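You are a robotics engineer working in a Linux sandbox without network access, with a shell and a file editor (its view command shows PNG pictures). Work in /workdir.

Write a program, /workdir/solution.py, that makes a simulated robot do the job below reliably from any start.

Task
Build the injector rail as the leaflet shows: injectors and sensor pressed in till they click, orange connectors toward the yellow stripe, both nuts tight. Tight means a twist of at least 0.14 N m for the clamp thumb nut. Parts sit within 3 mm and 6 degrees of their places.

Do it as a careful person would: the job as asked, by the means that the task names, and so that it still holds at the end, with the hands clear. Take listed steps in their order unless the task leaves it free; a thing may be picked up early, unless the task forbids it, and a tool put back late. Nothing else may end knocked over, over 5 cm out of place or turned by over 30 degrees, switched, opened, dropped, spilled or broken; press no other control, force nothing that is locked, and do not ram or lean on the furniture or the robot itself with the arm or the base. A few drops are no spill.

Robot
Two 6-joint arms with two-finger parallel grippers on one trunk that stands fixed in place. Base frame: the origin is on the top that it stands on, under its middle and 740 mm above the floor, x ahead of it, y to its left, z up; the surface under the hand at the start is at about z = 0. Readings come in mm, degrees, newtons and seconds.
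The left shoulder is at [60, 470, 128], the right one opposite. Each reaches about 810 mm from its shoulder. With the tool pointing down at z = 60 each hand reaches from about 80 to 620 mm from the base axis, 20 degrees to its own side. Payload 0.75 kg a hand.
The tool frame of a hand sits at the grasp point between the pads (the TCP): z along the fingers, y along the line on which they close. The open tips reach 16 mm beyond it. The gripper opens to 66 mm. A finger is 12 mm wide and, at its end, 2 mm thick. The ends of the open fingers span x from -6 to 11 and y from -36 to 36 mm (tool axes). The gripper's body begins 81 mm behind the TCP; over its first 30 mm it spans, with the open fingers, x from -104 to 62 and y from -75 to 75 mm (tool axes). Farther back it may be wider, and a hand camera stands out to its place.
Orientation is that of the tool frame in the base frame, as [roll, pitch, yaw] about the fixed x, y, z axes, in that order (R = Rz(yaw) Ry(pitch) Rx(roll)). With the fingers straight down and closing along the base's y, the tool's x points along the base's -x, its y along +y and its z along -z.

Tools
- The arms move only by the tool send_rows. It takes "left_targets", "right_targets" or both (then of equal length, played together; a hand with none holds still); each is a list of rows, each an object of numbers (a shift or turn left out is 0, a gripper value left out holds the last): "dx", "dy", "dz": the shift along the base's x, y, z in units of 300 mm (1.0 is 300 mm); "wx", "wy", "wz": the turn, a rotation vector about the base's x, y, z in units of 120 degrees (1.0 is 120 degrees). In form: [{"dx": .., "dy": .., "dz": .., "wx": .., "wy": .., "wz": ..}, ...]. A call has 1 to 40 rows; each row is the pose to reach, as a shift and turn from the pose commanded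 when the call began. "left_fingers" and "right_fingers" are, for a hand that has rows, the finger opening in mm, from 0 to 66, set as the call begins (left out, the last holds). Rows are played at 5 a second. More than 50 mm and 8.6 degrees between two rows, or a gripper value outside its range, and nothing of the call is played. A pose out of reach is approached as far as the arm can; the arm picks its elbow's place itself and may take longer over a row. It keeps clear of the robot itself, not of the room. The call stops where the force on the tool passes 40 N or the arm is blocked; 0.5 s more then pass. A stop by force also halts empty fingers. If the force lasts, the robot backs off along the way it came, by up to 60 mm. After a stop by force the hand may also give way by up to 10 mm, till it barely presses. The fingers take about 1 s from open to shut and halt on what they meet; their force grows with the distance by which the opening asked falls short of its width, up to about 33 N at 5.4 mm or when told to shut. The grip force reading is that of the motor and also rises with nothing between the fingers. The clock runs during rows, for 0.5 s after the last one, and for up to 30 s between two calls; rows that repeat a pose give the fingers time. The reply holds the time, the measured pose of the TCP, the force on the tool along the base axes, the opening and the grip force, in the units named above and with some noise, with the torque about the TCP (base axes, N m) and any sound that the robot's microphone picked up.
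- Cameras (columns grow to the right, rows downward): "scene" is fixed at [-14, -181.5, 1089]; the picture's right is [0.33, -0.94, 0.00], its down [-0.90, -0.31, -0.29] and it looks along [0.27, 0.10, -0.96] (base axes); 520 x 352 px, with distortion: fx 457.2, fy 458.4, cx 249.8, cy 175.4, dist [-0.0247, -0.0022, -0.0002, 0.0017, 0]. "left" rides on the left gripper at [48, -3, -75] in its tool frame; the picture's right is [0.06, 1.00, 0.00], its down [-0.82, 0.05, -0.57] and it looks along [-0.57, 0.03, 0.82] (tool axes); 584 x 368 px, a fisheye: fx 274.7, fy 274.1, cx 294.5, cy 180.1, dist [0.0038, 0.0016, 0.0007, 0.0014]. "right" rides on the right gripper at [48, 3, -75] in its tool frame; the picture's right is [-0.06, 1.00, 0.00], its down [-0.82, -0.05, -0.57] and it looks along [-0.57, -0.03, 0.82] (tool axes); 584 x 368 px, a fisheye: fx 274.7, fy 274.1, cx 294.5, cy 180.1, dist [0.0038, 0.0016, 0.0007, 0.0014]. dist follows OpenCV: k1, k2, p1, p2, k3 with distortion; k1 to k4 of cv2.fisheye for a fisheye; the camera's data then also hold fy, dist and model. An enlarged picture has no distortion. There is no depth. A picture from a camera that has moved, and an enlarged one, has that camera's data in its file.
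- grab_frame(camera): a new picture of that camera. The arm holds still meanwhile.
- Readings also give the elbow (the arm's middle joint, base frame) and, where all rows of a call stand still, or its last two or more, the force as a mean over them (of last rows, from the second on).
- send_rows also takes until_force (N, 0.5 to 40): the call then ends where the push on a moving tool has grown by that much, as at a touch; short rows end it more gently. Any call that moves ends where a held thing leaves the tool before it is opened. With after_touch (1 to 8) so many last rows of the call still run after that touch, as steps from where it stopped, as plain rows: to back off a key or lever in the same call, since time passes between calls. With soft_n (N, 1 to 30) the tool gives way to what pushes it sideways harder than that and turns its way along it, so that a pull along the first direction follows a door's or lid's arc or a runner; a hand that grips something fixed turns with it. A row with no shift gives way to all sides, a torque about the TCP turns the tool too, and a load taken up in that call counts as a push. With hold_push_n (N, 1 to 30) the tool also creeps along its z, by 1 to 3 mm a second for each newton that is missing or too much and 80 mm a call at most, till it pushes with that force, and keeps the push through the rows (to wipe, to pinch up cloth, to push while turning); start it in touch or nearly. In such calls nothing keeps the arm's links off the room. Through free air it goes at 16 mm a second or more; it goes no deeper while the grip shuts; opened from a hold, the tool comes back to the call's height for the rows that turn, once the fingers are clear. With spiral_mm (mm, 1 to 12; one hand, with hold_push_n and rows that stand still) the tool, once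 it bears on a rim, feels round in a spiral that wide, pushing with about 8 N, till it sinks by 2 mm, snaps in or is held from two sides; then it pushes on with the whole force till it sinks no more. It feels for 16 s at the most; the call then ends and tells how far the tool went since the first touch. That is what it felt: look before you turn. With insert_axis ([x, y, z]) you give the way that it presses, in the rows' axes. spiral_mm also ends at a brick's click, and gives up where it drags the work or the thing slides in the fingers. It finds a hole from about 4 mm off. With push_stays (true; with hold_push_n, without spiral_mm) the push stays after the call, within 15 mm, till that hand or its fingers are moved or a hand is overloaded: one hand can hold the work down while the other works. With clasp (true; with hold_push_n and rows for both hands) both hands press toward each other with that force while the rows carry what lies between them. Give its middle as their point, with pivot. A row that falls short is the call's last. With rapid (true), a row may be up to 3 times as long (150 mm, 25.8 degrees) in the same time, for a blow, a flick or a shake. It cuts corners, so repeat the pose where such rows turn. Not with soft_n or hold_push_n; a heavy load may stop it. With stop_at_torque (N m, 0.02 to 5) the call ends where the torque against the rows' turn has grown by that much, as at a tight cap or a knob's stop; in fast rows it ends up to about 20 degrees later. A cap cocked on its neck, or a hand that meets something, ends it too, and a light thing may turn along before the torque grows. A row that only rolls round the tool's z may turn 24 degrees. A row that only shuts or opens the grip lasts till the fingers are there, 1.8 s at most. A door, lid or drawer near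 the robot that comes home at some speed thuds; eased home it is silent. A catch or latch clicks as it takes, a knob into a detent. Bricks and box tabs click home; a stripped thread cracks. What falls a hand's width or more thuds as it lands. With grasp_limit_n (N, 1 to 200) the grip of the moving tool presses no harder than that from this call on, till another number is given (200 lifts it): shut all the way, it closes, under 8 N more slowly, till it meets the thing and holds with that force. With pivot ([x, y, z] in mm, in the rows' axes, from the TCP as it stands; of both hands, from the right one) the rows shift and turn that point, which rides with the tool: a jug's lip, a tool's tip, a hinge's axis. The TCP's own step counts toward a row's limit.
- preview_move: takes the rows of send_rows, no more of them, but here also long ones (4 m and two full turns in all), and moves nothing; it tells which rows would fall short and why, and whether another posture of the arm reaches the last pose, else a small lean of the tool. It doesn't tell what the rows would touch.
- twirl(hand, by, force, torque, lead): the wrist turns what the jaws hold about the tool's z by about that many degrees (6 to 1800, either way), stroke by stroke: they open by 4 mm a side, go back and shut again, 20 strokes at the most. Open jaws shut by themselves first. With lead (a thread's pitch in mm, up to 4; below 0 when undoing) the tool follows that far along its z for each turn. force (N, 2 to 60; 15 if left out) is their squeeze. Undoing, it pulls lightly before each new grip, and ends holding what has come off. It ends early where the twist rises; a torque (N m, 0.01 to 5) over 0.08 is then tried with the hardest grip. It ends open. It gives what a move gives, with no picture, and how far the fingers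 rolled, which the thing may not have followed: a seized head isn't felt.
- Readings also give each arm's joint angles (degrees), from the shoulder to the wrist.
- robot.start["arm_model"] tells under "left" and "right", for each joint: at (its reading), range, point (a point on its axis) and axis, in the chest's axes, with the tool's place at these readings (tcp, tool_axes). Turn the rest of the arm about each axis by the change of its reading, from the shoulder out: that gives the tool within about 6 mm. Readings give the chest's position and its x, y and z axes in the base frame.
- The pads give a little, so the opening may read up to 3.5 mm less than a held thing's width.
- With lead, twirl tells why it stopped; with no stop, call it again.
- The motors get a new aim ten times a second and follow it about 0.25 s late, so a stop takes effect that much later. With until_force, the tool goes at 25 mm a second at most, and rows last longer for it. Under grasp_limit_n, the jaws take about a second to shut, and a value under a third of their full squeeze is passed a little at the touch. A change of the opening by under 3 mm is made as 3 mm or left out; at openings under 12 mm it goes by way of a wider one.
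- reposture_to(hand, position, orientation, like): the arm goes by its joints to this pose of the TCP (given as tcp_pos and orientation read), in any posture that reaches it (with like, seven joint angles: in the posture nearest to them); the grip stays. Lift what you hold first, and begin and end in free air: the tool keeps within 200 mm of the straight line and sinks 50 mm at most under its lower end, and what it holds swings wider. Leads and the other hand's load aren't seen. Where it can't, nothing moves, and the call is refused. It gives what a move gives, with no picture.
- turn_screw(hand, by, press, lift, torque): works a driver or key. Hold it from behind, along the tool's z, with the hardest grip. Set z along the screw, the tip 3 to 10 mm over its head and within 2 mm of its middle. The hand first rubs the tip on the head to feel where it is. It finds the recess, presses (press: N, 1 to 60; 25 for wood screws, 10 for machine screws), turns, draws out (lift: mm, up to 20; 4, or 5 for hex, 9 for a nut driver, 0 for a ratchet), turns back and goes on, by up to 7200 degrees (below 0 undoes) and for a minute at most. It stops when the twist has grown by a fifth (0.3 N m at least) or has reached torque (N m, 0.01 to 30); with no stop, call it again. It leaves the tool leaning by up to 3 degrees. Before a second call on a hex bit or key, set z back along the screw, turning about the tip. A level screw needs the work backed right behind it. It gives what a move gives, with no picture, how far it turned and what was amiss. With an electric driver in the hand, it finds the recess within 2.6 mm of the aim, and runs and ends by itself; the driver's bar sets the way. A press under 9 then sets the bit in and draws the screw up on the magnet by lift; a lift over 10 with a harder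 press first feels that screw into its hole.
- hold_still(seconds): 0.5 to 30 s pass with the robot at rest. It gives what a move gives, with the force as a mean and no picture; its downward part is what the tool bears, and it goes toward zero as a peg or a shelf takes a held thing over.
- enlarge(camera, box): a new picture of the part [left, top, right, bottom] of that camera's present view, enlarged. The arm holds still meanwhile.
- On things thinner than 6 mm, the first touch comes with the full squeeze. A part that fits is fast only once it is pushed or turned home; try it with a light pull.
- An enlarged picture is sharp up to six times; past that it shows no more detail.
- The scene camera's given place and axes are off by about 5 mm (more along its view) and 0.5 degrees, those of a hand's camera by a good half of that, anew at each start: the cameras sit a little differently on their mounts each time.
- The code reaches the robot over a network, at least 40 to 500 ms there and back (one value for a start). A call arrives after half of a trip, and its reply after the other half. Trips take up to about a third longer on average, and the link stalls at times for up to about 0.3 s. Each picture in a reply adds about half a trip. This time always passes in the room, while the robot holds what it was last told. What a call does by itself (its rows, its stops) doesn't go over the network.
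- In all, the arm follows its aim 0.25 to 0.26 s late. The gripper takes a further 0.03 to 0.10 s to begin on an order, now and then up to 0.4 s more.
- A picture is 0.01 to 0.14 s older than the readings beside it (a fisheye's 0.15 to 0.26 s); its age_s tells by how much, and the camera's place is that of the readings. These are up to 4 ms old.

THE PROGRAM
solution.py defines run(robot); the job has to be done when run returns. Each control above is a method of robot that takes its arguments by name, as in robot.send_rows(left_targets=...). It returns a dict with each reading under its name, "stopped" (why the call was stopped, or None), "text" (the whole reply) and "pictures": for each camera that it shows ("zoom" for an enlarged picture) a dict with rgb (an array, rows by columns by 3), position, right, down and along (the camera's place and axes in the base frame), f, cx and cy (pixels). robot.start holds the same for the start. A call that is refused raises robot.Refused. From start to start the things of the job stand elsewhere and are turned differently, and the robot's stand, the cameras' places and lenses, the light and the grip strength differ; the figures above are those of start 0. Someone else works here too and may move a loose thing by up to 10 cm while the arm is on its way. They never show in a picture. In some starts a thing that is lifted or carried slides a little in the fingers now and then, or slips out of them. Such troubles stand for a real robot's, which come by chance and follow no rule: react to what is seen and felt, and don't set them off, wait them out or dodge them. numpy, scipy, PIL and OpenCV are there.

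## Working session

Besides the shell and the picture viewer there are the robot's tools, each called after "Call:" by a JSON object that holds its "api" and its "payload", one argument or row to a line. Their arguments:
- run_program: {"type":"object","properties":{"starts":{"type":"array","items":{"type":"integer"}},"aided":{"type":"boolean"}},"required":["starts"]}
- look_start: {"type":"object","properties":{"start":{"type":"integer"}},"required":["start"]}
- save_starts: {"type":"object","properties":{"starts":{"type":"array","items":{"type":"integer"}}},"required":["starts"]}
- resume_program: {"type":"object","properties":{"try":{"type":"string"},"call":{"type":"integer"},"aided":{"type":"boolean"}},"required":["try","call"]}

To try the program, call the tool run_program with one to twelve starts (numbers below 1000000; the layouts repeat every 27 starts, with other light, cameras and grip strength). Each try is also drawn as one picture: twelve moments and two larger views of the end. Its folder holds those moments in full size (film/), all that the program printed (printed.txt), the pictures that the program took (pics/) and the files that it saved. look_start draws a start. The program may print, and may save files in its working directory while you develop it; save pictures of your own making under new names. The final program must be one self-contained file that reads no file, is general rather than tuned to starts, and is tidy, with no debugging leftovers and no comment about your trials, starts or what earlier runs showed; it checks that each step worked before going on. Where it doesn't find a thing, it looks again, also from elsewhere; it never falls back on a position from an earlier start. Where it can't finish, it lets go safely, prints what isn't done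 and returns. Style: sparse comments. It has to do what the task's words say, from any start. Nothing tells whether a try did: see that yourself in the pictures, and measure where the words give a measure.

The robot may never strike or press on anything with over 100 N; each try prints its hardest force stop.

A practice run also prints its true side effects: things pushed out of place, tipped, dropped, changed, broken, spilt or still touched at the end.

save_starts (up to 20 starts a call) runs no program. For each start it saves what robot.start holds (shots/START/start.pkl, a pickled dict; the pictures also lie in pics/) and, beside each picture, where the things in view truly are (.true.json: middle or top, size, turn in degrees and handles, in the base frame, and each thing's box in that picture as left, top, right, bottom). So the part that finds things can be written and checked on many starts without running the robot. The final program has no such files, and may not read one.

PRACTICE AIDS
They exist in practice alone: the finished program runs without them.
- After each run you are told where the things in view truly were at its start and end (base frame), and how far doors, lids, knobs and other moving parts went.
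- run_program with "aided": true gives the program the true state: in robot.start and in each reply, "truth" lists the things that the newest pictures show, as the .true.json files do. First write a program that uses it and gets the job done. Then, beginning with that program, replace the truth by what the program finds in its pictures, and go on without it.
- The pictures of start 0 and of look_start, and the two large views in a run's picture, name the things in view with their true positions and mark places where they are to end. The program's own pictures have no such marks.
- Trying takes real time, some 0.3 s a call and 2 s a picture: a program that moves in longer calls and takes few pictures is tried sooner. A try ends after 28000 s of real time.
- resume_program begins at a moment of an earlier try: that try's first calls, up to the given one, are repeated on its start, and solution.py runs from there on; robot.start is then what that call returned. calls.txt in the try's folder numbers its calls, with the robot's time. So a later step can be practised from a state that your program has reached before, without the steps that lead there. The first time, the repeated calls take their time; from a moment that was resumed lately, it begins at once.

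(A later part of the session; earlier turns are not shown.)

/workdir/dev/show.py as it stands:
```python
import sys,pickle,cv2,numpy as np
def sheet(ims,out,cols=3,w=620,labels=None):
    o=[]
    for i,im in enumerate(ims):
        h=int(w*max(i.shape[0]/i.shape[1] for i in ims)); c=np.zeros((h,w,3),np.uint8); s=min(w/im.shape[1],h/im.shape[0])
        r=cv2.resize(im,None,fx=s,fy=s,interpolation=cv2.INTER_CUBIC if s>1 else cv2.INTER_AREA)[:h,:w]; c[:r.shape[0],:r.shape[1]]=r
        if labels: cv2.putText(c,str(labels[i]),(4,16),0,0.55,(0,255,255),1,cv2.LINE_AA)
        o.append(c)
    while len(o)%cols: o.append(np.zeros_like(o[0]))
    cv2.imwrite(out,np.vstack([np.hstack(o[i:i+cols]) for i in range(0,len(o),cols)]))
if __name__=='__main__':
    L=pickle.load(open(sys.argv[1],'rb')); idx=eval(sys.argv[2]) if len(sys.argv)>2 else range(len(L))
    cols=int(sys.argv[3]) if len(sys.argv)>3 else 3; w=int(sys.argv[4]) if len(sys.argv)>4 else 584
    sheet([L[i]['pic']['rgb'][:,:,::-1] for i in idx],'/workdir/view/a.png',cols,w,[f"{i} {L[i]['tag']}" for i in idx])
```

```bash
cd /workdir; ls runs | tail -9; grep -n -v -E "^  #.* (rail|whole rail) |align|lower|centred|turned" runs/051_start0/out.txt | sed -n 20,220p | cut -c1-260
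```

```text
050_start15
051_start0
051_start1
051_start2
051_start3
051_start4
051_start5
051_start6
051_start7
32:     flat ['0.25'] propped 0.46 [ 0.05 -0.07 -0.17 -0.57  0.33 -0.66]
33:     flat ['0.25'] propped 0.50 [-0.9   1.43  2.87  4.19 11.66 -1.09]
34:  #23 nut 0.49 37 [  -0.94   -0.33    1.27   65.86  107.5  -126.04] brass 0.5
35:     tumbled 0.75 [ 1.    0.03 -0.  ]
36:     flat ['0.18'] propped 0.75 [ 0.02 -0.02  0.37 -0.01  0.21  0.  ]
37:     flat ['0.18'] propped 0.75 [ 0.08 -0.2   3.34 13.97  0.97 -0.1 ]
38:  #24 nut 0.75 83 [ 1.3  -3.89 -0.43 45.23 81.99 47.53] brass 0.9 lit 0.5
39:FOUND nut [ 278.16 -136.7    15.11] [ 1.    0.03 -0.  ]
40:     tumbled 0.75 [ 1.    0.03 -0.  ]
41:     flat ['0.22'] propped 0.75 [ 0.01  0.12  0.36 -0.01  0.23  0.03]
42:     flat ['0.22'] propped 0.75 [ 0.06  1.09  3.1  13.97  0.8  -0.06]
43:  #25 nut 0.75 80 [ 5.27 -0.43 -0.47 23.76 88.05 26.55] brass 0.9 lit 0.5
44:FOUND nut [ 282.27 -269.86   15.12] [ 1.    0.03 -0.  ]
45:  #26 seal 1.00 52 [ 0.21 -1.68  0.    0.01 -0.    0.  ] lit green 1.0 green 1.0
46:FOUND seal [401.37   8.94   5.5 ] [-0. -0.  1.]
47:  #27 seal 0.98 58 [ 1.64 -2.4   0.    0.03  0.    0.  ] lit green 0.9 green 1.0
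48:FOUND seal [332.42 -22.92   5.5 ] [ 0. -0.  1.]
49:  #28 seal 1.00 50 [ 1.81 -1.45  0.    0.01  0.    0.  ] lit green 1.0 green 1.0
50:FOUND seal [200.68  29.59   5.5 ] [ 0. -0.  1.]
51:  #30 bar 0.99 267 [ 1.51 -0.2   0.14  0.05 -0.09  1.16] lit 1.0 steel 1.0
52:FOUND bar [  78.61 -213.07    4.14] [-0. -0.  1.]
53:  #32 square block 1.00 170 [ 0.9  -3.54 -0.21 -0.07 -0.15 -5.04] wood 1.0
54:FOUND square block [ 355.38 -459.92    9.79] [-0.  0.  1.]
55:  #33 sensor 0.91 108 [-0.41 -0.41 -0.   -0.07 -0.04  5.91] black 1.0 blue 1.0 brass 0.8
56:FOUND sensor [ 408.04 -362.56   10.4 ] [ 0.57 -0.82  0.  ]
57:  #35 injector 0.17 167 [-1.25  2.47  0.   -0.    0.01 -1.19] black 0.1 orange 0.4 brass 0.1
58:  #38 long block 0.98 197 [-0.69  1.16  0.14  0.04  0.02 -0.36] wood 1.0
59:FOUND long block [308.08 152.14  16.14] [ 0. -0.  1.]
60:     flat ['0.62', '0.16', '0.09'] propped 0.99 [ 0.18  3.46 -6.42  0.29  0.47  0.2 ]
61:  #39 injector 0.99 142 [-1.4  -1.5  -0.02 -0.6  -0.07  0.98] black 1.0 orange 1.0 brass 1.0
62:FOUND injector [342.06 336.14   9.76] [ 0.88  0.48 -0.  ]
63:  #40 injector 0.19 160 [-3.12 -2.83  0.01 -0.01  0.    1.75] black 0.1 orange 0.1 brass 0.4
64:  #41 seal 1.00 76 [-0.43  0.58  0.    0.01 -0.03  0.  ] lit green 1.0 green 1.0
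65:FOUND seal [397.15 185.54   5.5 ] [-0. -0.  1.]
66:  #43 injector 0.19 149 [-1.68 -0.77 -0.01 -0.   -0.   -0.02] black 0.1 orange 0.3 brass 0.2
67:  #44 injector 0.25 192 [-1.29 -3.24  0.01  0.01 -0.    1.02] black 0.1 orange 0.3 brass 0.4
68:     flat ['0.35', '0.22', '0.22'] propped 0.89 [ 2.81 -0.45 -2.72 -1.41  4.02  6.53]
69:  #45 injector 0.89 123 [ 1.8  -1.76  0.61 -1.46  4.68  8.14] black 0.8 orange 0.9 brass 0.9
70:FOUND injector [426.38 106.02  10.69] [-0.18  0.98 -0.02]
71:leaflet [('0.94', array([ 497.46, -210.54]), np.float64(-76.92753691970006)), ('0.94', array([ 497.91, -207.47]), np.float64(-76.98967912449912))]
72:SAVED findingtheparts 119.6 cpu 14
73:===== seal 1
74:plan seal direct right 1.7 [200.68  29.59   5.5 ] [ 74.37  40.03  69.44  -0.15  69.04 -35.24] [-0.  0. -1.] -> [ 253.34 -265.71   34.  ] [ 46.03  -4.34 130.59  -0.16  52.28 145.96] [ 0.  0. -1.]
75:  #49 seal 1.00 149 [-1.82  1.08  0.23 -0.11 -0.12  0.  ] lit green 1.0 green 1.0
76:  #50 seal 1.00 212 [ 0.09  0.14  0.09 -0.15 -0.19 -0.  ] lit green 1.0 green 1.0
77:  t138 at [-0.07 -0.22 -0.48 -0.06 -0.09  0.03] F [-0.8 -0.7 -1. ] open 29.0 0.2 
78:  t140 gripped [-0.17 -0.22 -0.18 -0.06 -0.09  0.03] F [ 1.5  1.8 -0.2] open 14.2 5.0 
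79:     firm 0.72 slid 0.86 [ 0.1   0.21 -0.04 -0.01 -3.08 -0.  ]
80:  #51 hold 0.86 145 [-0.16 -0.16  0.04  2.9   1.02  0.01] lit green 0.8 green 0.9
82:     firm 0.71 slid 0.81 [-0.65  0.08  0.8  -0.01  3.23  0.01]
83:  #53 hold 0.81 145 [-0.03 -0.6  -0.83  3.17 -0.58 -0.01] lit green 0.8 green 0.8
89:  t162 down [-0.08 -1.03 -3.97 -0.55  0.48  0.25] F [-0.2 -0.3 -1.4] open 14.2 4.3 
91:  #57 set seal 1.00 142 [-0.1  -0.38 -1.36  1.45  0.39  0.57] lit green 1.0 green 1.0
92:SEAL [-0.3   0.14 -1.34  0.34 -1.46  0.57] ([260.0, -266.0, 35.0], 74.0, 0)
93:SAVED seal1 165.9 cpu 17
94:===== clamp bar
95:plan bar direct right 0.0 [  78.61 -213.07    4.14] [ 85.78  -2.27 137.1   -0.31  43.61   6.73] [ 0.  0. -1.] -> [ 251.29 -205.69   90.01] [ 53.61  -1.93 115.83  -0.18  64.6  141.34] [ 0.  0. -1.]
96:  #58 bar 0.95 213 [-1.39 -0.66  0.01 -0.19  0.03  0.18] lit 0.9 steel 1.0
97:  #59 bar 0.95 225 [ 0.27  0.14 -0.01 -0.09  0.02 -0.11] lit 0.9 steel 1.0
98:  t180 at [-0.17 -0.07  0.74 -0.21 -0.13  0.14] F [0.  0.7 0.1] open 33.1 0.0 
99:  t182 gripped [-0.06  0.23  0.74 -0.23 -0.23  0.24] F [-0.2 -0.7 -0.1] open 21.6 13.0 
100:     firm 0.91 slid 0.87 [-1.01  0.13  0.5   0.    0.01  0.01]
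101:  #60 hold 0.91 226 [-0.1   0.19 -0.    0.   -0.   -0.01] lit 0.8 steel 1.0
103:     firm 0.84 slid 0.81 [-0.89  0.14  0.74  0.   -0.4  -0.01]
104:  #62 hold 0.84 233 [ 0.09  0.04  0.16 -0.04 -0.   -0.  ] lit 0.7 steel 0.9
107:     firm 0.58 slid 0.61 [ 2.49  0.21 -3.48  0.    1.09  0.14]
108:  #65 hold 0.58 233 [-0.04  0.13  0.14 -0.03 -0.   -0.01] lit 0.7 steel 0.5
109:  t205 poised [-0.   -0.37  0.37  0.12 -0.09 -0.03] F [ 0.3  0.7 -2.2] open 21.6 13.5 
111:  t209 down [ -1.15  -0.08 -13.29  -0.72   0.95  -0.  ] F [ 1.6  2.4 -0.8] open 21.6 12.6 
112:  #66 set bar 0.71 204 [-0.73 -0.77 -0.15 -0.17 -0.03  0.06] lit 0.9 steel 0.6
113:BAR ([257.0, -207.0, 79.0], 92.0, 0)
114:SAVED clampbar 213.3 cpu 18
115:===== thumb nut 1
116:plan nut relay right 1.2 [ 278.16 -136.7    15.11] [43.54 36.77 82.93 24.16 88.94 35.14] [-0.62 -0.02 -0.79] -> [ 120. -125.    0.] [109.09  18.77 127.83 -63.91  59.55 140.57] [ 0.76  0.2  -0.62]
117:     tumbled 0.34 [-1.   -0.03  0.  ]
118:     flat ['0.25'] propped 0.62 [-2.53  0.26 -5.05 -0.17  5.67 -0.1 ]
119:     flat ['0.25'] propped 0.63 [-0.03 -0.01 -0.35 14.02  0.38 -1.45]
120:  #67 nut 0.62 105 [  -2.89    1.02   -1.42   -9.05   -0.26 -179.7 ] brass 0.7 lit 0.5
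121:  replan [   4.04    1.02   -1.77   -9.05   -0.26 -179.7 ]
122:plan nut relay right 1.3 [ 282.27 -269.86   15.12] [ 29.62  24.86 104.69  16.62  83.88  20.79] [-0.62 -0.02 -0.79] -> [ 120. -200.    0.] [112.17  15.69 133.72 -52.12  66.21 148.82] [ 0.79 -0.   -0.62]
123:     tumbled 0.38 [-1.   -0.02  0.  ]
124:     flat ['0.25'] propped 0.55 [-2.43 -0.56 -4.21 -0.18  5.92  0.84]
125:     flat ['0.25'] propped 0.60 [ -0.12  -0.11  -0.74 -14.05   0.15   1.52]
126:  #68 nut 0.55 108 [  -2.53   -2.59   -1.4    -9.54   -0.34 -179.45] brass 0.6 lit 0.4
127:  replan [   4.39   -2.55   -1.77   -9.54   -0.34 -179.45]
128:TROUBLE Trouble('there is no way to carry the nut')
130:  #70 set nut 0.10 97 [ 0.2  -0.13  0.03 -0.    0.01  0.  ] brass 0.1 lit 0.1
131:  #71 set nut 0.07 78 [ 0.11  0.06  0.01 -0.   -0.01 -0.  ] brass 0.1 lit 0.1
132:     flat ['0.86'] propped 0.90 [-0.33 -1.01 -2.34  0.    0.74 -0.  ]
133:  #73 nut 0.86 74 [ 2.33  1.    0.   -0.01  0.    0.  ] brass 0.8 lit 1.0
134:FOUND nut [ 272.26 -452.89    8.  ] [0. 0. 1.]
135:  #74 nut 0.96 62 [ 2.45 -1.4   0.    0.01 -0.01 -0.  ] brass 0.9 lit 1.0
136:FOUND nut [ 299.42 -558.54    8.  ] [-0. -0.  1.]
137:plan nut direct right 0.0 [ 272.26 -452.89    8.  ] [  4.35 -10.56 146.3   -0.24  42.67 106.17] [-0. -0. -1.] -> [ 253.62 -300.16   89.99] [ 41.08 -14.15 128.67  -0.23  63.88  35.63] [ 0.  0. -1.]
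138:  #75 nut 0.91 143 [-0.11 -0.39 -0.34  0.08 -0.1  -0.  ] brass 0.9 lit 1.0
139:  #76 nut 0.94 198 [-0.22 -0.01 -0.19  0.07 -0.17 -0.  ] brass 0.9 lit 1.0
140:  t253 at [ 0.04 -0.06 -0.14 -0.09 -0.02 -0.05] F [ 0.2 -0.4 -1.3] open 32.6 0.0 
141:  t255 gripped [ 0.24  0.48  0.07  0.14  0.04 -0.05] F [-0.9  1.1 -0.3] open 21.1 8.8 
142:     firm 0.83 slid 0.83 [ 0.01  0.25  0.03  0.03 -0.16 -0.  ]
143:  #77 hold 0.83 175 [ 0.25 -0.04 -0.02 -0.    0.02  0.  ] brass 0.7 lit 1.0
145:     firm 0.72 slid 0.71 [ 0.12 -0.05 -0.25  0.    1.31 -0.  ]
146:  #79 hold 0.72 159 [ 0.02 -0.1   0.18 -0.01  0.   -0.  ] brass 0.7 lit 0.7
151:  STOP stopped in row 6 (right hand): the held thing left the tool; the commanded pose is now the measured one [-1.6 -1.4  0.2] [0.01, -0.11, 0.03]
152:TROUBLE Stopped('the right arm was stopped: stopped in row 6 (right hand): the held thing left the tool; the commanded pose is now the measured one')
154:  #83 set nut 0.13 76 [ 0.14  0.26 -0.09 -0.    0.   -0.  ] brass 0.2 lit 0.1
155:  #84 set nut 0.05 98 [ 0.07  0.13  0.03 -0.   -0.01 -0.  ] brass 0.0 lit 0.1
156:     tumbled 0.74 [-0.  0. -1.]
157:     flat ['0.48'] propped 0.83 [ 0.45  0.73 -1.17  0.22 -0.48  0.  ]
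158:     flat ['0.48'] propped 0.90 [-0.4  -0.83  1.32 13.58 -4.1   0.5 ]
159:  #86 nut 0.90 42 [ -0.89   1.11  -1.95 -22.9  171.57  19.65] brass 0.9
160:FOUND nut [ 387.48 -140.94   10.33] [ 0.07  0.23 -0.97]
161:plan nut direct right 0.0 [ 299.42 -558.54    8.  ] [-20.53  -3.25 138.19  -0.27  43.3  -50.18] [ 0.  0. -1.] -> [ 252.88 -300.83   89.99] [  41.09  -14.47  128.98   -0.29   63.73 -140.75] [ 0.  0. -1.]
162:  #87 nut 0.91 144 [ 0.25  1.04 -0.08  0.05  0.01  0.  ] brass 0.9 lit 1.0
163:     flat ['0.88'] propped 0.91 [-0.04  0.04 -0.01  0.45  0.42 -0.  ]
164:  #88 nut 0.88 198 [ 0.03  0.26 -0.16  0.11  0.1  -0.  ] brass 0.8 lit 1.0
165:  t300 at [ 0.17 -0.53  0.45 -0.04 -0.27  0.24] F [-3.3  0.8 -2.8] open 33.1 0.2 
166:  t303 gripped [ 0.46 -0.85  0.75 -0.2  -0.22 -0.16] F [-1.8  0.5  0.6] open 20.2 9.8 
167:     firm 0.98 slid 0.97 [-0.38  0.07  0.14 -0.01  0.11  0.  ]
168:  #89 hold 0.98 145 [ 0.29  0.23 -0.12  0.    0.01 -0.  ] brass 1.0 lit 1.0
170:     firm 0.97 slid 0.97 [-0.6  -0.08  0.24 -0.    0.27 -0.  ]
171:  #91 hold 0.97 126 [-0.58  0.06 -0.21 -0.   -0.    0.  ] brass 1.0 lit 0.9
178:  t324 dipped [-0.68  0.58 -2.19 -0.23 -0.2   0.01] F [1.  0.2 4.1] open 19.2 32.9 
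179:  t325 pushed [-0.63  0.62 -2.19 -0.33 -0.31  0.  ] F [ 3.7 -0.9  4. ] open 19.2 32.9 
180:       None
182:       None
183:   rise 0.3 [ 5.2  4.6 -4.3] None None
185:  #96 set nut 0.95 193 [ 0.87  1.1   0.14 -0.06  0.    0.  ] brass 0.9 lit 1.0
186:  nut at [-92.93  -0.9   88.13]
187:  #97 set nut 0.97 202 [ 1.17  1.13 -0.   -0.05  0.15 -0.  ] brass 1.0 lit 1.0
188:  #98 set nut 0.93 205 [ 0.85  0.84 -0.    0.01 -0.04  0.  ] brass 0.9 lit 1.0
189:  sweep -165 165 friction 0.0 bias [-0.18  0.09]
190:  #99 set nut 0.92 205 [ 0.85  0.73 -0.   -0.01 -0.03  0.  ] brass 0.9 lit 1.0
193:  #100 set nut 0.91 202 [-0.69 -0.09 -0.   -0.07 -0.08  0.  ] brass 0.9 lit 1.0
196:  #101 set nut 0.90 201 [-1.11 -0.46 -0.   -0.01 -0.02 -0.  ] brass 0.9 lit 1.0
199:  #102 set nut 0.94 202 [-1.16 -0.1  -0.    0.04 -0.09 -0.  ] brass 0.9 lit 1.0
202:  #103 set nut 0.90 201 [-0.93 -0.52 -0.   -0.02 -0.05 -0.  ] brass 0.9 lit 1.0
205:  #104 set nut 0.94 203 [-0.61 -0.27 -0.   -0.08 -0.08 -0.  ] brass 0.9 lit 1.0
208:  #105 set nut 0.90 201 [-1.06 -0.37 -0.   -0.09 -0.14  0.  ] brass 0.9 lit 1.0
210:  STOP stopped in row 3 (right hand): the torque grew by the amount asked; the commanded pose is now the measured one [-1.5 -0.9  0.1] [-0.11, -0.2, -0.12]
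211:  twist [ 0.    0.15  0.1  -0.03]
213:  #106 set nut 0.93 204 [-0.13  0.2  -0.    0.13 -0.08  0.  ] brass 0.9 lit 1.0
215:  STOP stopped in row 3 (right hand): the torque grew by the amount asked; the commanded pose is now the measured one [-1.2 -1.4 -1.2] [0.07, -0.12, -0.12]
216:  twist [0.   0.33 0.38]
218:NUT 5.517707863410667 [np.float64(0.125), np.float64(0.355)] None None
220:SAVED thumbnut1 565.3 cpu 31
221:===== thumb nut 2
222:plan nut relay right 5.6 [ 387.48 -140.94   10.33] [ 50.38  51.43  52.62 -12.26 102.51 -23.56] [-0.15 -0.49 -0.86] -> [366.   -93.07  11.  ] [ 65.26  50.38  61.11 -36.82  94.   131.  ] [ 0.38 -0.6  -0.71]
223:     tumbled 0.47 [ 0.07  0.23 -0.97]
224:     flat ['0.47'] propped 0.99 [ 0.27  1.47 -5.64 -8.86  3.92  0.1 ]
225:  #108 nut 0.99 109 [ 1.53  2.84 -3.72 -8.87  3.99  0.09] brass 1.0
226:  replan [ 1.61  3.02 -3.53 -8.87  3.99  0.09]
227:plan nut relay right 7.1 [ 389.09 -137.92    6.8 ] [ 60.54  43.47  73.29 -35.54  84.71 -48.57] [ 0.35 -0.56 -0.76] -> [366.   -93.07  11.  ] [ 65.12  50.83  60.2  -36.48  94.78 130.  ] [ 0.37 -0.61 -0.71]
228:     tumbled 0.54 [-0. -0.  1.]
229:     flat ['0.47'] propped 0.73 [-0.38  0.45 -8.19  3.67  3.27  0.01]
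230:     flat ['0.47'] propped 0.81 [  0.76  -1.75  -0.97 -15.52  -5.88  -0.72]
231:  #109 nut 0.73 137 [ -0.34   0.72   8.67 178.95   0.89  -4.88] brass 0.8 lit 0.5
232:  replan [ -0.58   0.04  -0.16 178.95   0.89  -4.88]
233:plan nut direct right 0.0 [ 388.51 -137.87    6.64] [ 42.99  29.73  88.44   5.26  59.84 -90.88] [-0.06  0.07 -1.  ] -> [ 245.55 -114.41   89.95] [  62.37   11.32   98.41   -0.34   68.36 -159.34] [ 0.  0. -1.]
234:     tumbled 0.83 [-0. -0. -1.]
235:     flat ['0.34'] propped 0.82 [ 0.04  0.03  0.13 -1.95  0.63 -0.  ]
236:  #110 nut 0.83 102 [ -0.44  -1.85  -5.17 176.19   0.01  -4.95] brass 0.8
237:  replan [ -0.31  -0.01  -0.53 176.19   0.01  -4.95]
238:TROUBLE Trouble('there is no way to carry the nut')
240:  #112 set nut 0.04 94 [ 0.07  0.04  0.    0.    0.   -0.  ] brass 0.0 lit 0.1
241:     tumbled 0.62 [ 0. -0.  1.]
242:     flat ['0.60'] propped 0.45 [-1.03  0.43 -0.25  0.77 -0.55  0.  ]
243:     flat ['0.60'] propped 0.49 [  0.9   -0.05   2.41   0.08 -14.09  -0.01]
244:  #114 nut 0.62 79 [ -0.49  -1.81   0.     0.01   0.   142.7 ] brass 0.6 lit 0.7
245:FOUND nut [ 388.88 -138.72    8.  ] [ 0. -0.  1.]
246:plan nut direct right 0.0 [ 388.88 -138.72    8.  ] [  45.12   29.66   88.09   -0.33   60.34 -129.38] [-0.  0. -1.] -> [ 245.24 -114.43   89.95] [ 62.42  11.28  98.46  -0.34  68.34 157.53] [ 0.  0. -1.]
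247:     tumbled 0.64 [-0.  0. -1.]
248:     flat ['0.34'] propped 0.86 [-0.88  0.09 -1.65 -0.37  2.17 -0.  ]
249:  #115 nut 0.86 111 [ -0.03   0.27  -5.14 179.62  -0.01  -3.46] brass 0.9
250:  replan [  0.03   0.55  -1.61 179.62  -0.01  -3.46]
251:TROUBLE Trouble('there is no way to carry the nut')
253:  #117 set nut 0.05 87 [-0.15 -0.14 -0.01  0.    0.   -0.  ] brass 0.0 lit 0.1
254:     tumbled 0.64 [0. 0. 1.]
255:     flat ['0.64'] propped 0.51 [-1.49 -0.73 -0.59  0.13 -0.01 -0.01]
256:     flat ['0.64'] propped 0.57 [  1.11  -0.09   2.06   1.54 -14.62  -0.18]
257:  #119 nut 0.64 79 [ 0.83 -0.84  0.   -0.01  0.03 -0.  ] brass 0.6 lit 0.7
258:FOUND nut [ 389.68 -139.31    8.  ] [0. 0. 1.]
259:plan nut direct right 0.0 [ 389.68 -139.31    8.  ] [ 45.    29.69  88.03  -0.34  60.37 146.04] [-0. -0. -1.] -> [ 245.19 -114.22   89.94] [ 62.45  11.3   98.43  -0.35  68.34 -73.34] [ 0.  0. -1.]
260:     tumbled 0.77 [ 0. -0. -1.]
261:     flat ['0.35'] propped 0.82 [-0.1  -0.39 -0.97 -1.38  0.9  -0.  ]
262:     flat ['0.35'] propped 0.86 [-0.12 -0.36 -0.97 -1.73  3.25 -0.02]
263:  #120 nut 0.77 113 [  0.04   1.31  -3.89 -51.98 172.29  -0.09] brass 0.8
264:  replan [ -0.53   1.14  -0.38 -51.98 172.29  -0.09]
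265:TROUBLE Trouble('there is no way to carry the nut')
267:  #122 set nut 0.06 82 [-0.24 -0.13 -0.   -0.    0.    0.  ] brass 0.1 lit 0.1
268:     tumbled 0.64 [0. 0. 1.]
269:     flat ['0.62'] propped 0.58 [-0.35 -1.35 -1.09  0.05 -0.02 -0.  ]
270:     flat ['0.62'] propped 0.61 [  1.68  -0.56   2.3    1.85 -14.75  -0.23]
271:  #124 nut 0.64 79 [ -0.78  -0.96   0.     0.01   0.02 162.3 ] brass 0.6 lit 0.7
272:FOUND nut [ 388.95 -138.03    8.  ] [0. 0. 1.]
273:plan nut direct right 0.0 [ 388.95 -138.03    8.  ] [ 45.2   29.74  87.93  -0.37  60.4  104.91] [-0. -0. -1.] -> [ 245.46 -113.93   89.94] [62.44 11.36 98.35 -0.37 68.35 31.69] [ 0.  0. -1.]
274:     tumbled 0.62 [ 0. -0. -1.]
275:     flat ['0.36'] propped 0.86 [ 0.43 -0.75 -1.74 -1.81 -0.95 -0.  ]
276:  #125 nut 0.86 111 [  0.45   0.07  -5.56 178.2   -0.01   1.49] brass 0.9
277:  replan [  0.42  -0.57  -1.64 178.2   -0.01   1.49]
278:TROUBLE Trouble('there is no way to carry the nut')
280:  #127 set nut 0.10 82 [-0.52  0.03 -0.01 -0.   -0.02  0.  ] brass 0.1 lit 0.1
```

```bash
cd /workdir/dev; cat sh.py; python3 sh.py 051_start0 "[22,23,24,25,67,68,77,79,81,86,108,109,110,114,115]" 5 330; ls ../runs/051_start0/dbg | sed -n 40,60p
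```

```text
import sys,glob,cv2,os
from show import sheet
run=sys.argv[1]; run=sorted(glob.glob('/workdir/runs/*'))[-1] if run=='last' else sorted(glob.glob(f'/workdir/runs/*{run}*'))[-1]
fs=sorted(glob.glob(run+'/dbg/*.jpg')); a=sys.argv[2]
if a[0].isdigit() or a[0] in '[r-':
    idx=list(eval(a)); fs=[f for i in idx for f in fs if int(os.path.basename(f).split('_')[0])==(i if i>0 else len(fs)+1+i)]
else: fs=[f for f in fs if a in os.path.basename(f)]
cols=int(sys.argv[3]) if len(sys.argv)>3 else 4; w=int(sys.argv[4]) if len(sys.argv)>4 else 400
sheet([cv2.imread(f) for f in fs],'/workdir/view/a.png',cols,w,[os.path.basename(f)[:-4] for f in fs]); print(run,len(fs))
/workdir/runs/051_start0 15
020_bar.pkl
021_injector.jpg
021_injector.pkl
022_injector.jpg
022_injector.pkl
023_nut.jpg
023_nut.pkl
024_nut.jpg
024_nut.pkl
025_nut.jpg
025_nut.pkl
026_seal.jpg
026_seal.pkl
027_seal.jpg
027_seal.pkl
028_seal.jpg
028_seal.pkl
029_wide.jpg
029_wide.pkl
030_bar.jpg
030_bar.pkl
```

View /workdir/view/a.png

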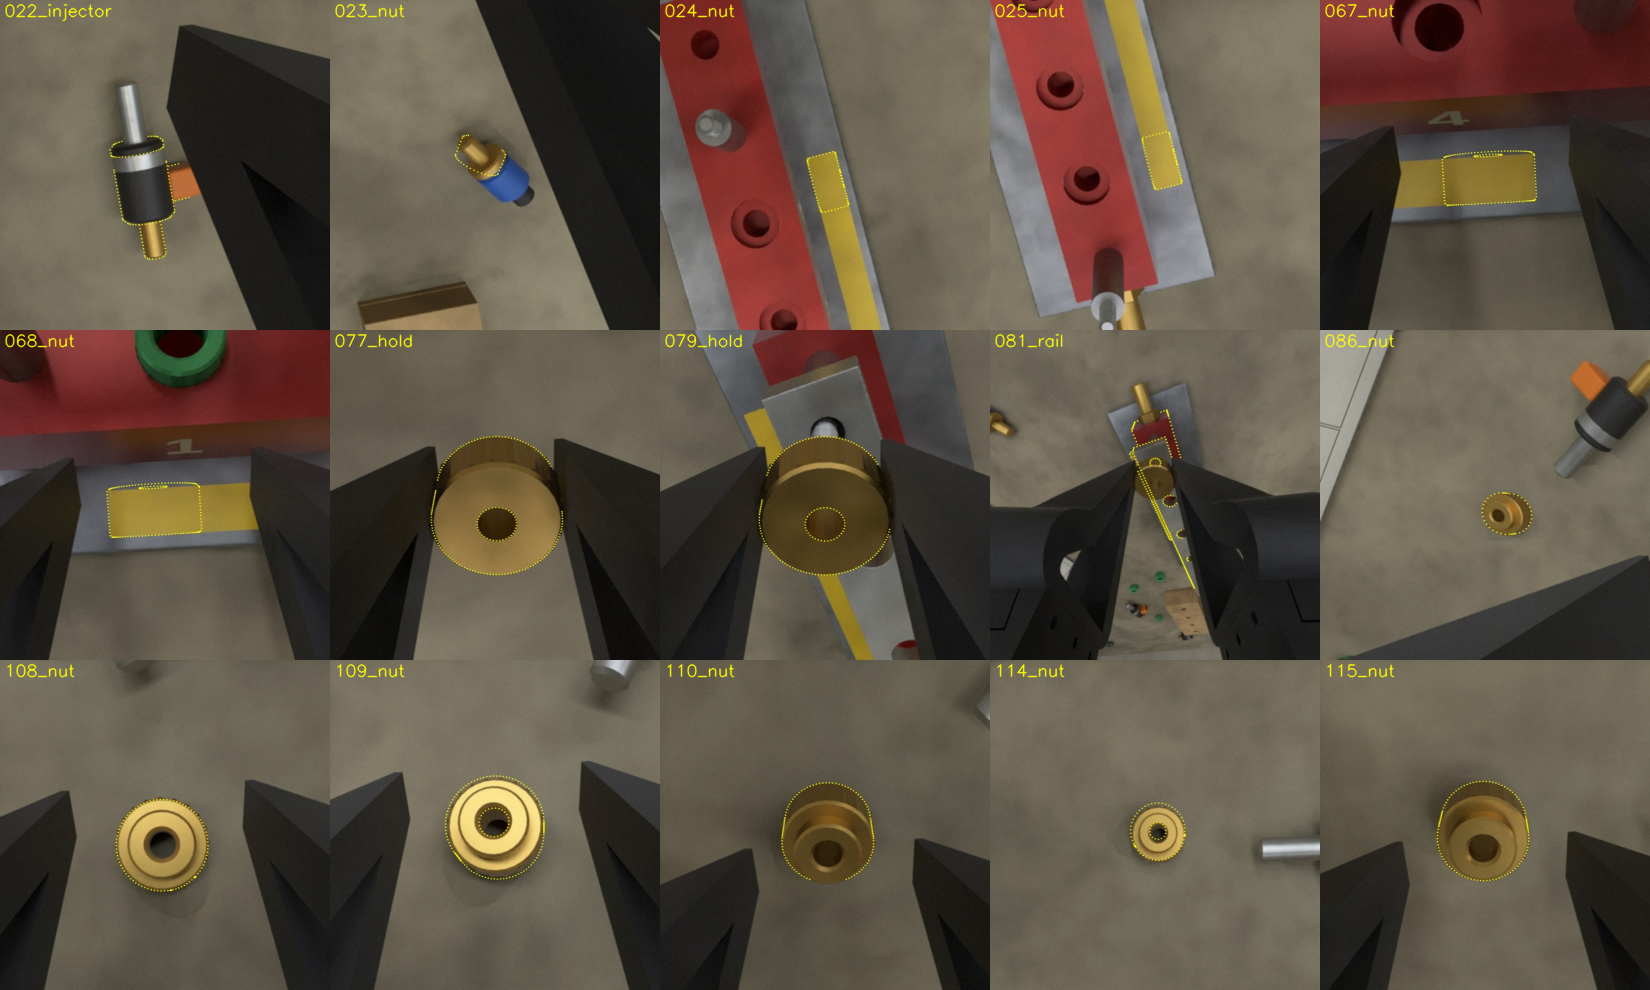

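```bash
cd /workdir; grep -n -v -E "flat \[|centred|turned" runs/051_start4/out.txt | sed -n 1,175p | cut -c1-230
```

```text
1:===== finding the parts
2:leaflet [('0.96', array([487.57, 131.3 ]), np.float64(-95.7105966431716)), ('0.47', array([ 61.81, 648.57]), np.float64(-122.83621351401973))] 1
3:rail [('0.96', array([248.99,  46.85]), np.float64(18.651080425484437))] 2
4:left fingers 0.7316017316017316 [-1.43 -2.15 -6.35  0.   -0.03 -0.13]
5:  #3 whole rail 0.77 202 [-28.65   2.27   0.15   2.19  -0.07   3.83] red 1.0 lit 0.6 yellow 0.7
6:  #4 whole rail 0.89 138 [-9.36 -3.87 -1.97  1.41 -1.44 -0.11] red 0.8 lit 1.0
7:  #5 whole rail 0.73 319 [-2.55 -1.19  5.42  0.64  0.75  0.16] red 0.8 lit 0.7 yellow 0.7
8:  #6 whole rail 0.59 254 [-1.34 -1.62  2.24 -0.21  0.23  0.05] red 0.4 lit 0.7 yellow 0.7
9:  #7 whole rail 0.70 307 [ 1.38  0.5   2.05  0.22 -0.52 -0.04] red 0.8 lit 0.6 yellow 0.7
10:  #8 whole rail 0.72 287 [-0.16 -0.48  3.28  0.84  0.75 -0.07] red 0.8 lit 0.6 yellow 0.7
11:[ 1.41  0.46 -0.67  0.14 -1.41  4.44  0.52  0.31 -0.1  -1.09 -2.66 -6.1  -0.18 -0.09 -0.14] [230.07  35.7    0.    19.65]
12:right fingers 0.7466666666666667 [ 0.53  1.31  0.64 -0.08  0.01 -0.11]
13:  #9 whole rail 0.97 324 [-1.87  8.12 -0.96  0.29  3.79  0.94] red 1.0 lit 0.9 yellow 1.0
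14:  #10 whole rail 1.00 334 [ 4.52 -0.41  1.02 -0.66 -0.22  0.01] red 1.0 lit 1.0 yellow 1.0
15:  #11 whole rail 1.00 118 [-1.29  0.86  1.43 -1.15 -0.39 -0.24] red 1.0 lit 1.0 yellow 1.0
16:  #12 whole rail 0.97 277 [ 2.34 -0.52  1.17 -0.5  -0.46 -0.1 ] red 1.0 lit 0.9 yellow 1.0
17:  #13 whole rail 0.96 138 [ 0.73  1.29 -0.87 -0.66 -0.32 -0.09] red 0.9 lit 0.9 yellow 1.0
18:  #14 whole rail 0.76 161 [-0.13  0.42  0.98  0.19 -0.02 -0.1 ] red 0.5 lit 0.8 yellow 1.0
19:[ 2.32  0.01  0.22 -3.35 -0.75  2.16 -0.79 -2.75 -0.01  0.53  1.12  0.78 -0.19 -0.   -0.12] [237.35  41.9   -0.    19.95]
20:  #16 square block 1.00 193 [ 2.76 -0.88 -0.16  0.12 -0.16 -2.09] wood 1.0
21:FOUND square block [ 357.11 -260.25    9.84] [-0. -0.  1.]
24:  #17 bar 0.61 60 [-2.15  0.5   0.05 -0.   -0.03 -0.32] steel 0.9 lit 0.0
25:FOUND bar [230.98   8.47   4.05] [-0.  0.  1.]
26:  #18 sensor 0.90 142 [ 1.12 -1.08 -0.01  0.01 -0.02 -9.11] blue 0.9 black 1.0 brass 0.8
27:FOUND sensor [239.85 -77.82  10.38] [0.95 0.3  0.  ]
28:     tumbled 0.75 [0. 0. 1.]
31:  #19 nut 0.75 80 [ 0.2 -3.1  0.  -0.   0.  -0. ] brass 0.6 lit 1.0
32:FOUND nut [ 279.94 -130.51    8.  ] [0. 0. 1.]
33:  #20 nut 0.95 66 [ 1.64 -0.73  0.    0.02 -0.   -0.  ] brass 0.9 lit 1.0
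34:FOUND nut [ 360.45 -346.86    8.  ] [-0. -0.  1.]
35:  #26 long block 0.73 220 [-0.49  1.71  0.1   0.17  0.    0.51] wood 0.7
36:FOUND long block [331.45 364.65  16.13] [ 0. -0.  1.]
37:  #27 injector 0.92 134 [-0.79 -3.14  0.16 -0.26 -1.18  2.94] black 0.9 brass 1.0 orange 0.8
38:FOUND injector [417.41 344.53   9.93] [ 0.04  1.   -0.  ]
39:  #28 seal 0.93 78 [-2.3   1.07  0.    0.02 -0.03 -0.  ] lit green 0.8 green 1.0
40:FOUND seal [371.64 184.59   5.5 ] [-0. -0.  1.]
41:  #29 seal 0.95 78 [0.36 0.79 0.01 0.04 0.   0.  ] lit green 0.9 green 1.0
42:FOUND seal [288.04 217.5    5.51] [ 0. -0.  1.]
43:  #30 seal 1.00 70 [1.19 0.21 0.   0.01 0.01 0.  ] lit green 1.0 green 1.0
44:FOUND seal [256.93 273.2    5.5 ] [ 0. -0.  1.]
46:  #32 injector 0.99 133 [ 0.94  1.96 -0.11 -0.13 -0.09  0.34] black 1.0 brass 1.0 orange 1.0
47:FOUND injector [200.45 405.76   9.65] [0.97 0.26 0.  ]
50:  #34 injector 0.36 211 [ 1.95  0.83  0.    0.01 -0.02  3.36] black 0.3 brass 0.6 orange 0.2
51:  #35 injector 0.91 166 [-1.53 -1.54  0.38 -3.93  1.53  0.88] black 1.0 brass 0.9 orange 0.8
52:FOUND injector [387.4  520.45  10.31] [-0.93  0.37 -0.  ]
53:  #36 injector 0.22 152 [3.34 0.85 0.01 0.02 0.   2.2 ] black 0.1 brass 0.5 orange 0.1
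54:  #37 injector 0.29 188 [-1.26 -0.95 -0.   -0.03  0.03  2.17] black 0.4 brass 0.3 orange 0.1
55:  #39 injector 0.14 201 [-1.9   2.9   0.01 -0.    0.01  0.8 ] black 0.1 brass 0.2 orange 0.1
56:  #40 injector 0.27 215 [ 0.04 -0.78  0.    0.01  0.   -2.33] black 0.3 brass 0.5 orange 0.1
57:  #41 seal 1.00 79 [-1.11  0.8   0.01  0.05  0.03  0.  ] lit green 1.0 green 1.0
58:FOUND seal [406.4  443.15   5.51] [ 0. -0.  1.]
59:  #43 injector 0.19 173 [-2.01  3.13  0.01 -0.03  0.03 -3.41] black 0.2 brass 0.2 orange 0.2
61:  #52 injector 0.94 175 [-0.37  1.01  0.27  2.37 -0.46  4.6 ] black 1.0 brass 1.0 orange 0.9
62:FOUND injector [267.68 506.04  10.27] [ 0.89 -0.45 -0.01]
63:leaflet [('0.85', array([513.37, 171.34]), np.float64(-94.5067424356131)), ('0.85', array([513.98, 170.92]), np.float64(-94.20814723494215))]
64:SAVED findingtheparts 162.9 cpu 19
65:===== seal 1
66:plan seal direct left 1.7 [371.64 184.59   5.5 ] [-44.73  22.32 100.26  -0.21  58.93 -72.92] [ 0.  0. -1.] -> [180.95  21.43  34.  ] [-77.79  26.43  86.04  -0.25  69.05  88.65] [ 0.  0. -1.]
67:  #53 seal 1.00 152 [-1.52 -0.24  0.15  0.08  0.14 -0.  ] lit green 1.0 green 1.0
68:  #54 seal 0.99 213 [-0.05  0.03  0.36 -0.01  0.15 -0.  ] lit green 1.0 green 1.0
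69:  t178 at [-0.31  0.04  0.07 -0.03 -0.   -0.11] F [-1.1  1.8 -1.1] open 29.1 0.1 
70:  t180 gripped [-0.1  -0.25  0.38 -0.12 -0.06 -0.21] F [-1.3  1.  -1.6] open 13.7 3.6 
71:     firm 0.85 slid 0.97 [ 0.47  0.35 -0.89 -0.01 -2.68  0.  ]
72:  #55 hold 0.97 144 [-0.58  0.11  0.89  1.18 -2.41  0.  ] lit green 0.9 green 1.0
73:  #56 rail 0.71 141 [ 0.68 -2.17  0.55 -0.06 -0.07  0.05] red 0.9 lit 0.7 yellow 0.6
74:     firm 0.09 slid 0.17 [-12.6   -0.1   -7.49  -0.    -9.94   0.  ]
75:  #57 hold 0.09 134 [-0.26  0.08  0.02 -0.    0.   -0.  ] lit green 0.1 green 0.1
76:TROUBLE Trouble('the seal sits badly in the fingers')
77:  t213 laid [ 0.23 -0.05  0.46 -0.07 -0.11 -0.08] F [-1.3  0.9 -0.4] open 12.9 1.4 
78:  #58 whole rail 0.72 305 [-0.24  1.62  3.69  0.62 -0.06  0.38] red 0.8 lit 0.7 yellow 0.7
79:  #59 set seal 0.21 45 [-0.08  0.22 -0.01 -0.   -0.    0.  ] lit green 0.5 green 0.0
80:  #60 set seal 0.29 50 [ 1.2   0.97 -0.24 -0.02  0.03  0.  ] lit green 0.6 green 0.0
81:  #61 set seal 0.46 59 [ 0.46  0.73 -0.06 -0.01  0.01  0.  ] lit green 1.0 green 0.0
82:  #62 set seal 0.46 61 [-0.51  0.73 -0.08 -0.    0.   -0.  ] lit green 1.0 green 0.0
83:     tumbled 0.70 [-0.59  0.81  0.  ]
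86:  #64 seal 0.70 62 [ -0.4    2.12   3.75 -85.64 -30.72  25.69] lit green 0.0 green 1.0
87:FOUND seal [393.21 179.39   9.  ] [-0.59  0.81  0.  ]
88:plan seal direct left 1.7 [288.04 217.5    5.51] [ -50.23    9.27  120.9    -0.17   51.42 -148.2 ] [-0.  0. -1.] -> [179.78  20.6   34.  ] [-77.01  26.86  85.31  -0.2   69.39 -79.5 ] [ 0.  0. -1.]
89:  #65 seal 0.00 149 [-0.46  1.41  0.   -0.    0.   -0.  ] lit green 0.0 green 0.0
90:  GONE
91:  #67 seal 1.00 74 [-0.68  0.81  0.   -0.01  0.03 -0.  ] lit green 1.0 green 1.0
92:FOUND seal [228.44 226.52   5.5 ] [0. 0. 1.]
93:plan seal direct left 1.7 [256.93 273.2    5.5 ] [-48.08  -0.37 134.22  -0.2   47.73 145.44] [-0.  0. -1.] -> [179.78  20.6   34.  ] [-77.01  26.8   85.42  -0.2   69.34 -85.85] [ 0.  0. -1.]
94:  #68 seal 1.00 151 [-2.48 -1.68  0.12 -0.08 -0.13  0.  ] lit green 1.0 green 1.0
95:  #69 seal 1.00 213 [-0.21 -0.01  0.15  0.02 -0.13  0.  ] lit green 1.0 green 1.0
96:  t260 at [ 0.16 -0.34  0.4  -0.14 -0.01 -0.22] F [-0.5 -0.6 -0.8] open 29.1 0.1 
97:  t262 gripped [ 0.37 -0.43  0.5  -0.14 -0.01  0.08] F [-1.1 -0.4  0.1] open 13.7 3.8 
98:     firm 0.85 slid 0.95 [ 0.34  0.23 -1.31  0.04 -2.64 -0.06]
99:  #70 hold 0.95 139 [ 0.26 -0.31  1.31  0.75  2.53  0.06] lit green 0.9 green 1.0
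100:  #71 rail 0.62 192 [ 0.19 -0.99  0.19 -0.06 -0.03 -0.17] red 0.7 lit 0.6 yellow 0.6
101:     firm 0.04 slid 0.13 [-5.13  0.17 -3.07  0.    0.3  -0.  ]
102:  #72 hold 0.13 150 [ 5.21  0.89  2.8  -0.04  0.3  -0.01] lit green 0.3 green 0.0
103:TROUBLE Trouble('the seal sits badly in the fingers')
104:  t295 laid [ 0.53  1.26 -0.55  0.15 -0.09  0.25] F [-0.4  1.3 -2.5] open 15.4 0.0 
105:  #73 whole rail 0.69 296 [ 0.81 -1.57 -5.07 -0.19 -0.34  0.04] red 0.8 lit 0.6 yellow 0.7
106:  #74 set seal 0.11 57 [-0.1   0.02  0.01  0.   -0.    0.  ] lit green 0.2 green 0.0
107:  #75 set seal 0.32 58 [ 0.09  1.03 -0.1  -0.02  0.    0.  ] lit green 0.7 green 0.0
108:  #76 set seal 0.44 56 [-0.73  0.91 -0.1  -0.01 -0.01 -0.  ] lit green 1.0 green 0.0
109:  #77 set seal 0.35 51 [-1.34  0.65 -0.23 -0.01 -0.03 -0.  ] lit green 0.7 green 0.0
110:     tumbled 0.95 [-0.5   0.86  0.  ]
111:  #82 seal 0.95 19 [  3.19   2.55  10.17 -94.78  14.07  59.9 ] green 0.9
112:FOUND seal [114.92 -26.74   9.  ] [-0.5   0.86  0.  ]
113:plan seal direct left 1.7 [406.4  443.15   5.51] [  -6.72   10.11  119.69   -0.08   51.83 -129.14] [-0.  0. -1.] -> [180.19  18.58  33.99] [ -77.11   26.77   85.5    -0.14   69.33 -131.97] [ 0.  0. -1.]
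114:  #83 seal 1.00 152 [-0.52 -2.44  0.05 -0.1  -0.08  0.  ] lit green 1.0 green 1.0
115:  #84 seal 1.00 212 [-0.37  0.18  0.34 -0.09 -0.08 -0.  ] lit green 1.0 green 1.0
116:  t340 at [ 0.64  0.29  0.44 -0.05 -0.02 -0.06] F [-2.9  0.6 -2.3] open 29.1 0.0 
117:  t342 gripped [ 0.94  0.2   0.74 -0.05 -0.02 -0.06] F [-2.4  0.7 -1.2] open 14.0 3.1 
118:     firm 0.85 slid 0.95 [ 0.42  0.22 -1.11  0.02 -2.53 -0.04]
119:  #85 hold 0.95 140 [ 0.02 -0.47  1.11  2.2   1.25  0.04] lit green 0.9 green 1.0
120:  #86 rail 0.34 146 [-1.02  1.14  0.13  0.   -0.01 -0.02] red 0.1 lit 0.3 yellow 0.6
121:  #87 rail 0.34 146 [-0.99  1.16  0.14 -0.   -0.01 -0.03] red 0.1 lit 0.3 yellow 0.6
122:TROUBLE Trouble('the rail is not where it was')
123:  t364 laid [-0.66  0.24 -0.87 -0.03  0.11  0.24] F [-3.5  0.6 -1.8] open 14.0 2.8 
124:  #88 whole rail 0.73 291 [ 0.28  0.55 -0.6   0.12 -0.47  0.17] red 0.8 lit 0.7 yellow 0.7
125:  #89 set seal 0.16 47 [ 0.14  0.15 -0.06 -0.   -0.    0.  ] lit green 0.3 green 0.0
126:  #90 set seal 0.33 51 [ 1.05  1.23 -0.25 -0.03  0.02  0.  ] lit green 0.7 green 0.0
127:  #91 set seal 0.37 58 [ 0.19  0.99 -0.07 -0.01  0.   -0.  ] lit green 0.8 green 0.0
128:  #92 set seal 0.45 57 [-0.61  0.76 -0.08 -0.01 -0.01 -0.  ] lit green 1.0 green 0.0
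129:  #94 seal 1.00 75 [-1.43  0.33  0.01  0.01  0.05 -0.  ] lit green 1.0 green 1.0
130:FOUND seal [405.96 442.35   5.51] [ 0. -0.  1.]
131:plan seal direct left 2.7 [225.95 224.84   5.5 ] [-59.17   2.92 129.94  -0.18  48.74  95.9 ] [-0. -0. -1.] -> [180.39  19.    33.99] [ -77.04   26.78   85.49   -0.14   69.33 -123.32] [ 0.  0. -1.]
132:  #95 seal 1.00 152 [ 2.1   0.79  0.18  0.07 -0.15 -0.  ] lit green 1.0 green 1.0
133:  #96 seal 1.00 213 [-0.1  -0.15  0.4   0.09 -0.15 -0.  ] lit green 1.0 green 1.0
134:  t402 at [ 0.44 -0.27 -0.34  0.04 -0.02 -0.06] F [-1.3  1.2 -0.3] open 29.1 0.1 
135:  t404 gripped [ 0.65 -0.46 -0.14  0.05 -0.02 -0.16] F [-1.  -0.3 -0.6] open 14.3 3.9 
136:     firm 0.72 slid 0.82 [-0.07  0.33  0.09  0.   -3.23  0.  ]
137:  #97 hold 0.82 141 [ 0.07 -0.33 -0.09 -1.25  2.98 -0.  ] lit green 0.7 green 0.9
138:  #98 rail 0.43 132 [-0.39  0.93  0.3  -0.03 -0.02 -0.1 ] red 0.4 lit 0.2 yellow 0.5
139:  #99 rail 0.43 132 [-0.38  0.94  0.29 -0.02 -0.02 -0.1 ] red 0.4 lit 0.2 yellow 0.5
140:TROUBLE Trouble('the seal is not in the fingers')
141:  #100 whole rail 0.71 290 [ 0.18  0.36 -1.16  0.14 -0.52  0.1 ] red 0.8 lit 0.6 yellow 0.7
142:  #101 set seal 0.15 47 [-0.1   0.06  0.01 -0.    0.    0.  ] lit green 0.2 green 0.1
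143:  #102 set seal 0.14 52 [ 0.6   0.82 -0.14 -0.01  0.02  0.  ] lit green 0.3 green 0.0
144:  #103 set seal 0.34 58 [ 0.04  1.05 -0.08 -0.01  0.    0.  ] lit green 0.7 green 0.0
145:  #104 set seal 0.43 57 [-0.78  0.87 -0.1  -0.01 -0.01 -0.  ] lit green 0.9 green 0.0
146:     tumbled 0.43 [-0.86 -0.5  -0.  ]
149:  #106 seal 0.57 58 [  -0.3     2.51    6.57  -35.12 -107.08   72.77] green 0.6
150:     tumbled 0.39 [-0.86  0.52 -0.  ]
153:  #108 seal 0.39 46 [  1.5   -0.52   3.55  32.62 -94.59 -76.83] green 0.4
154:     tumbled 0.52 [ 0.54 -0.84  0.  ]
157:  #110 seal 0.52 44 [ -0.47  -0.87   3.9   53.63  74.52 -34.23] green 0.5
158:     tumbled 0.36 [-0.81 -0.59  0.  ]
161:  #112 seal 0.51 63 [  -3.92    1.61    5.69  -53.12 -104.28   93.02] green 0.5
162:plan seal direct left 2.7 [405.96 442.35   5.51] [ -7.5    9.89 120.03  -0.12  51.72 152.54] [-0.  0. -1.] -> [180.49  19.36  33.99] [-77.77  27.09  84.95  -0.13  69.54  77.41] [ 0.  0. -1.]
163:  #113 seal 1.00 151 [-0.6  -1.26  0.18  0.12 -0.2   0.  ] lit green 1.0 green 1.0
164:  #114 seal 1.00 211 [-0.2  -0.01  0.14  0.12 -0.18  0.  ] lit green 1.0 green 1.0
165:  t462 at [ 0.07  0.23 -0.77  0.21  0.23 -0.16] F [ 0.4  0.  -1.1] open 28.6 0.0 
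166:  t464 gripped [ 0.29 -0.24 -0.67 -0.    0.25 -0.15] F [ 1.6 -0.7 -0.5] open 15.4 2.2 
167:     firm 0.70 slid 0.84 [-0.    0.26  0.3  -0.   -3.02 -0.  ]
168:  #115 hold 0.84 147 [ 0.08 -0.25 -0.3  -0.93  2.87  0.01] lit green 0.7 green 1.0
169:  #116 rail 0.75 145 [-0.9   0.03  0.54 -0.05 -0.08 -0.21] red 0.9 lit 0.8 yellow 0.6
170:  STOP stopped in row 13 (left hand): the force on the tool passed its limit at 40 N (the readings are from after the stop); the commanded pose is now the measured one [-0.6  3.4 -1.9] [-0.03, -0.05, 0.0]
171:TROUBLE Stopped('the left arm was stopped: stopped in row 13 (left hand): the force on the tool passed its limit at 40 N (the readings are from after the stop); the commanded pose is now the measured one')
172:  t492 laid [ 2.21  1.06  0.6   0.72 -0.28 -0.25] F [ 1.7 -0.8 -0.5] open 14.3 2.3 stops so far: 1, the hardest at 40 N
173:  #117 whole rail 0.66 296 [ 1.63 -1.39 -7.57 -0.12 -0.99 -0.01] red 0.8 lit 0.5 yellow 0.7
174:  #118 set seal 0.11 54 [ 0.09  0.23 -0.04 -0.01  0.    0.  ] lit green 0.2 green 0.0
175:  #119 set seal 0.34 56 [-0.22  1.15 -0.11 -0.02 -0.    0.  ] lit green 0.7 green 0.0
176:  #120 set seal 0.41 55 [-0.91  0.89 -0.12 -0.01 -0.01 -0.  ] lit green 0.9 green 0.0
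177:  #121 set seal 0.17 49 [-1.34  0.4  -0.23  0.   -0.03 -0.  ] lit green 0.4 green 0.0
178:     tumbled 1.00 [0.93 0.36 0.  ]
179:  #123 seal 1.00 53 [-1.54 -0.44  3.57 73.68 77.87 96.72] green 1.0
180:FOUND seal [407.06 443.54   9.  ] [0.93 0.36 0.  ]
181:plan seal relay left 0.3 [407.06 443.54   9.  ] [  0.12  34.38  88.59 -11.53  94.96 -20.04] [-0.57 -0.22 -0.79] -> [220. 225.   0.] [ -94.38   10.87  143.37   69.21   58.71 -153.1 ] [ 0.79 -0.   -0.62]
182:     tumbled 1.00 [-0.94 -0.34  0.  ]
183:  #124 seal 1.00 110 [ -1.09   0.45  -0.07   0.17   0.03 178.79] green 1.0
184:  replan [ -1.43   0.29  -0.07   0.17   0.03 178.79]
185:TROUBLE Trouble('there is no way to carry the seal')
186:  #125 whole rail 0.72 305 [-0.18  1.21  3.38  0.43 -0.2   0.24] red 0.8 lit 0.7 yellow 0.7
187:  #126 set seal 0.09 46 [-0.23  0.13  0.04 -0.   -0.    0.  ] lit green 0.2 green 0.0
188:  #127 set seal 0.31 51 [ 0.94  0.92 -0.21 -0.02  0.02  0.  ] lit green 0.7 green 0.0
189:  #128 set seal 0.43 58 [ 0.33  0.89 -0.07 -0.01  0.01  0.  ] lit green 0.9 green 0.0
190:  #129 set seal 0.46 61 [-0.47  0.51 -0.05 -0.   -0.   -0.  ] lit green 1.0 green 0.0
191:     tumbled 0.70 [-0.93 -0.36  0.  ]
194:  #131 seal 0.70 63 [   0.66    2.66    6.01 -112.63  -51.7   123.8 ] lit green 0.0 green 1.0
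195:FOUND seal [406.34 443.96   9.  ] [-0.93 -0.36  0.  ]
```

```bash
cd /workdir/dev; python3 sh.py 051_start4 "[3,5,6,7,8,9,12,14,17,55,56,57,70,71,72,86,98,116]" 6 330; grep -n -i -E "slip|slid|side|drop" ../runs/051_start4/printed.txt | head; ls ../runs/051_start4
```

```text
/workdir/runs/051_start4 18
calls.txt
dbg
film
film.png
findingtheparts.pkl
out.txt
pics
printed.txt
solution.py
```

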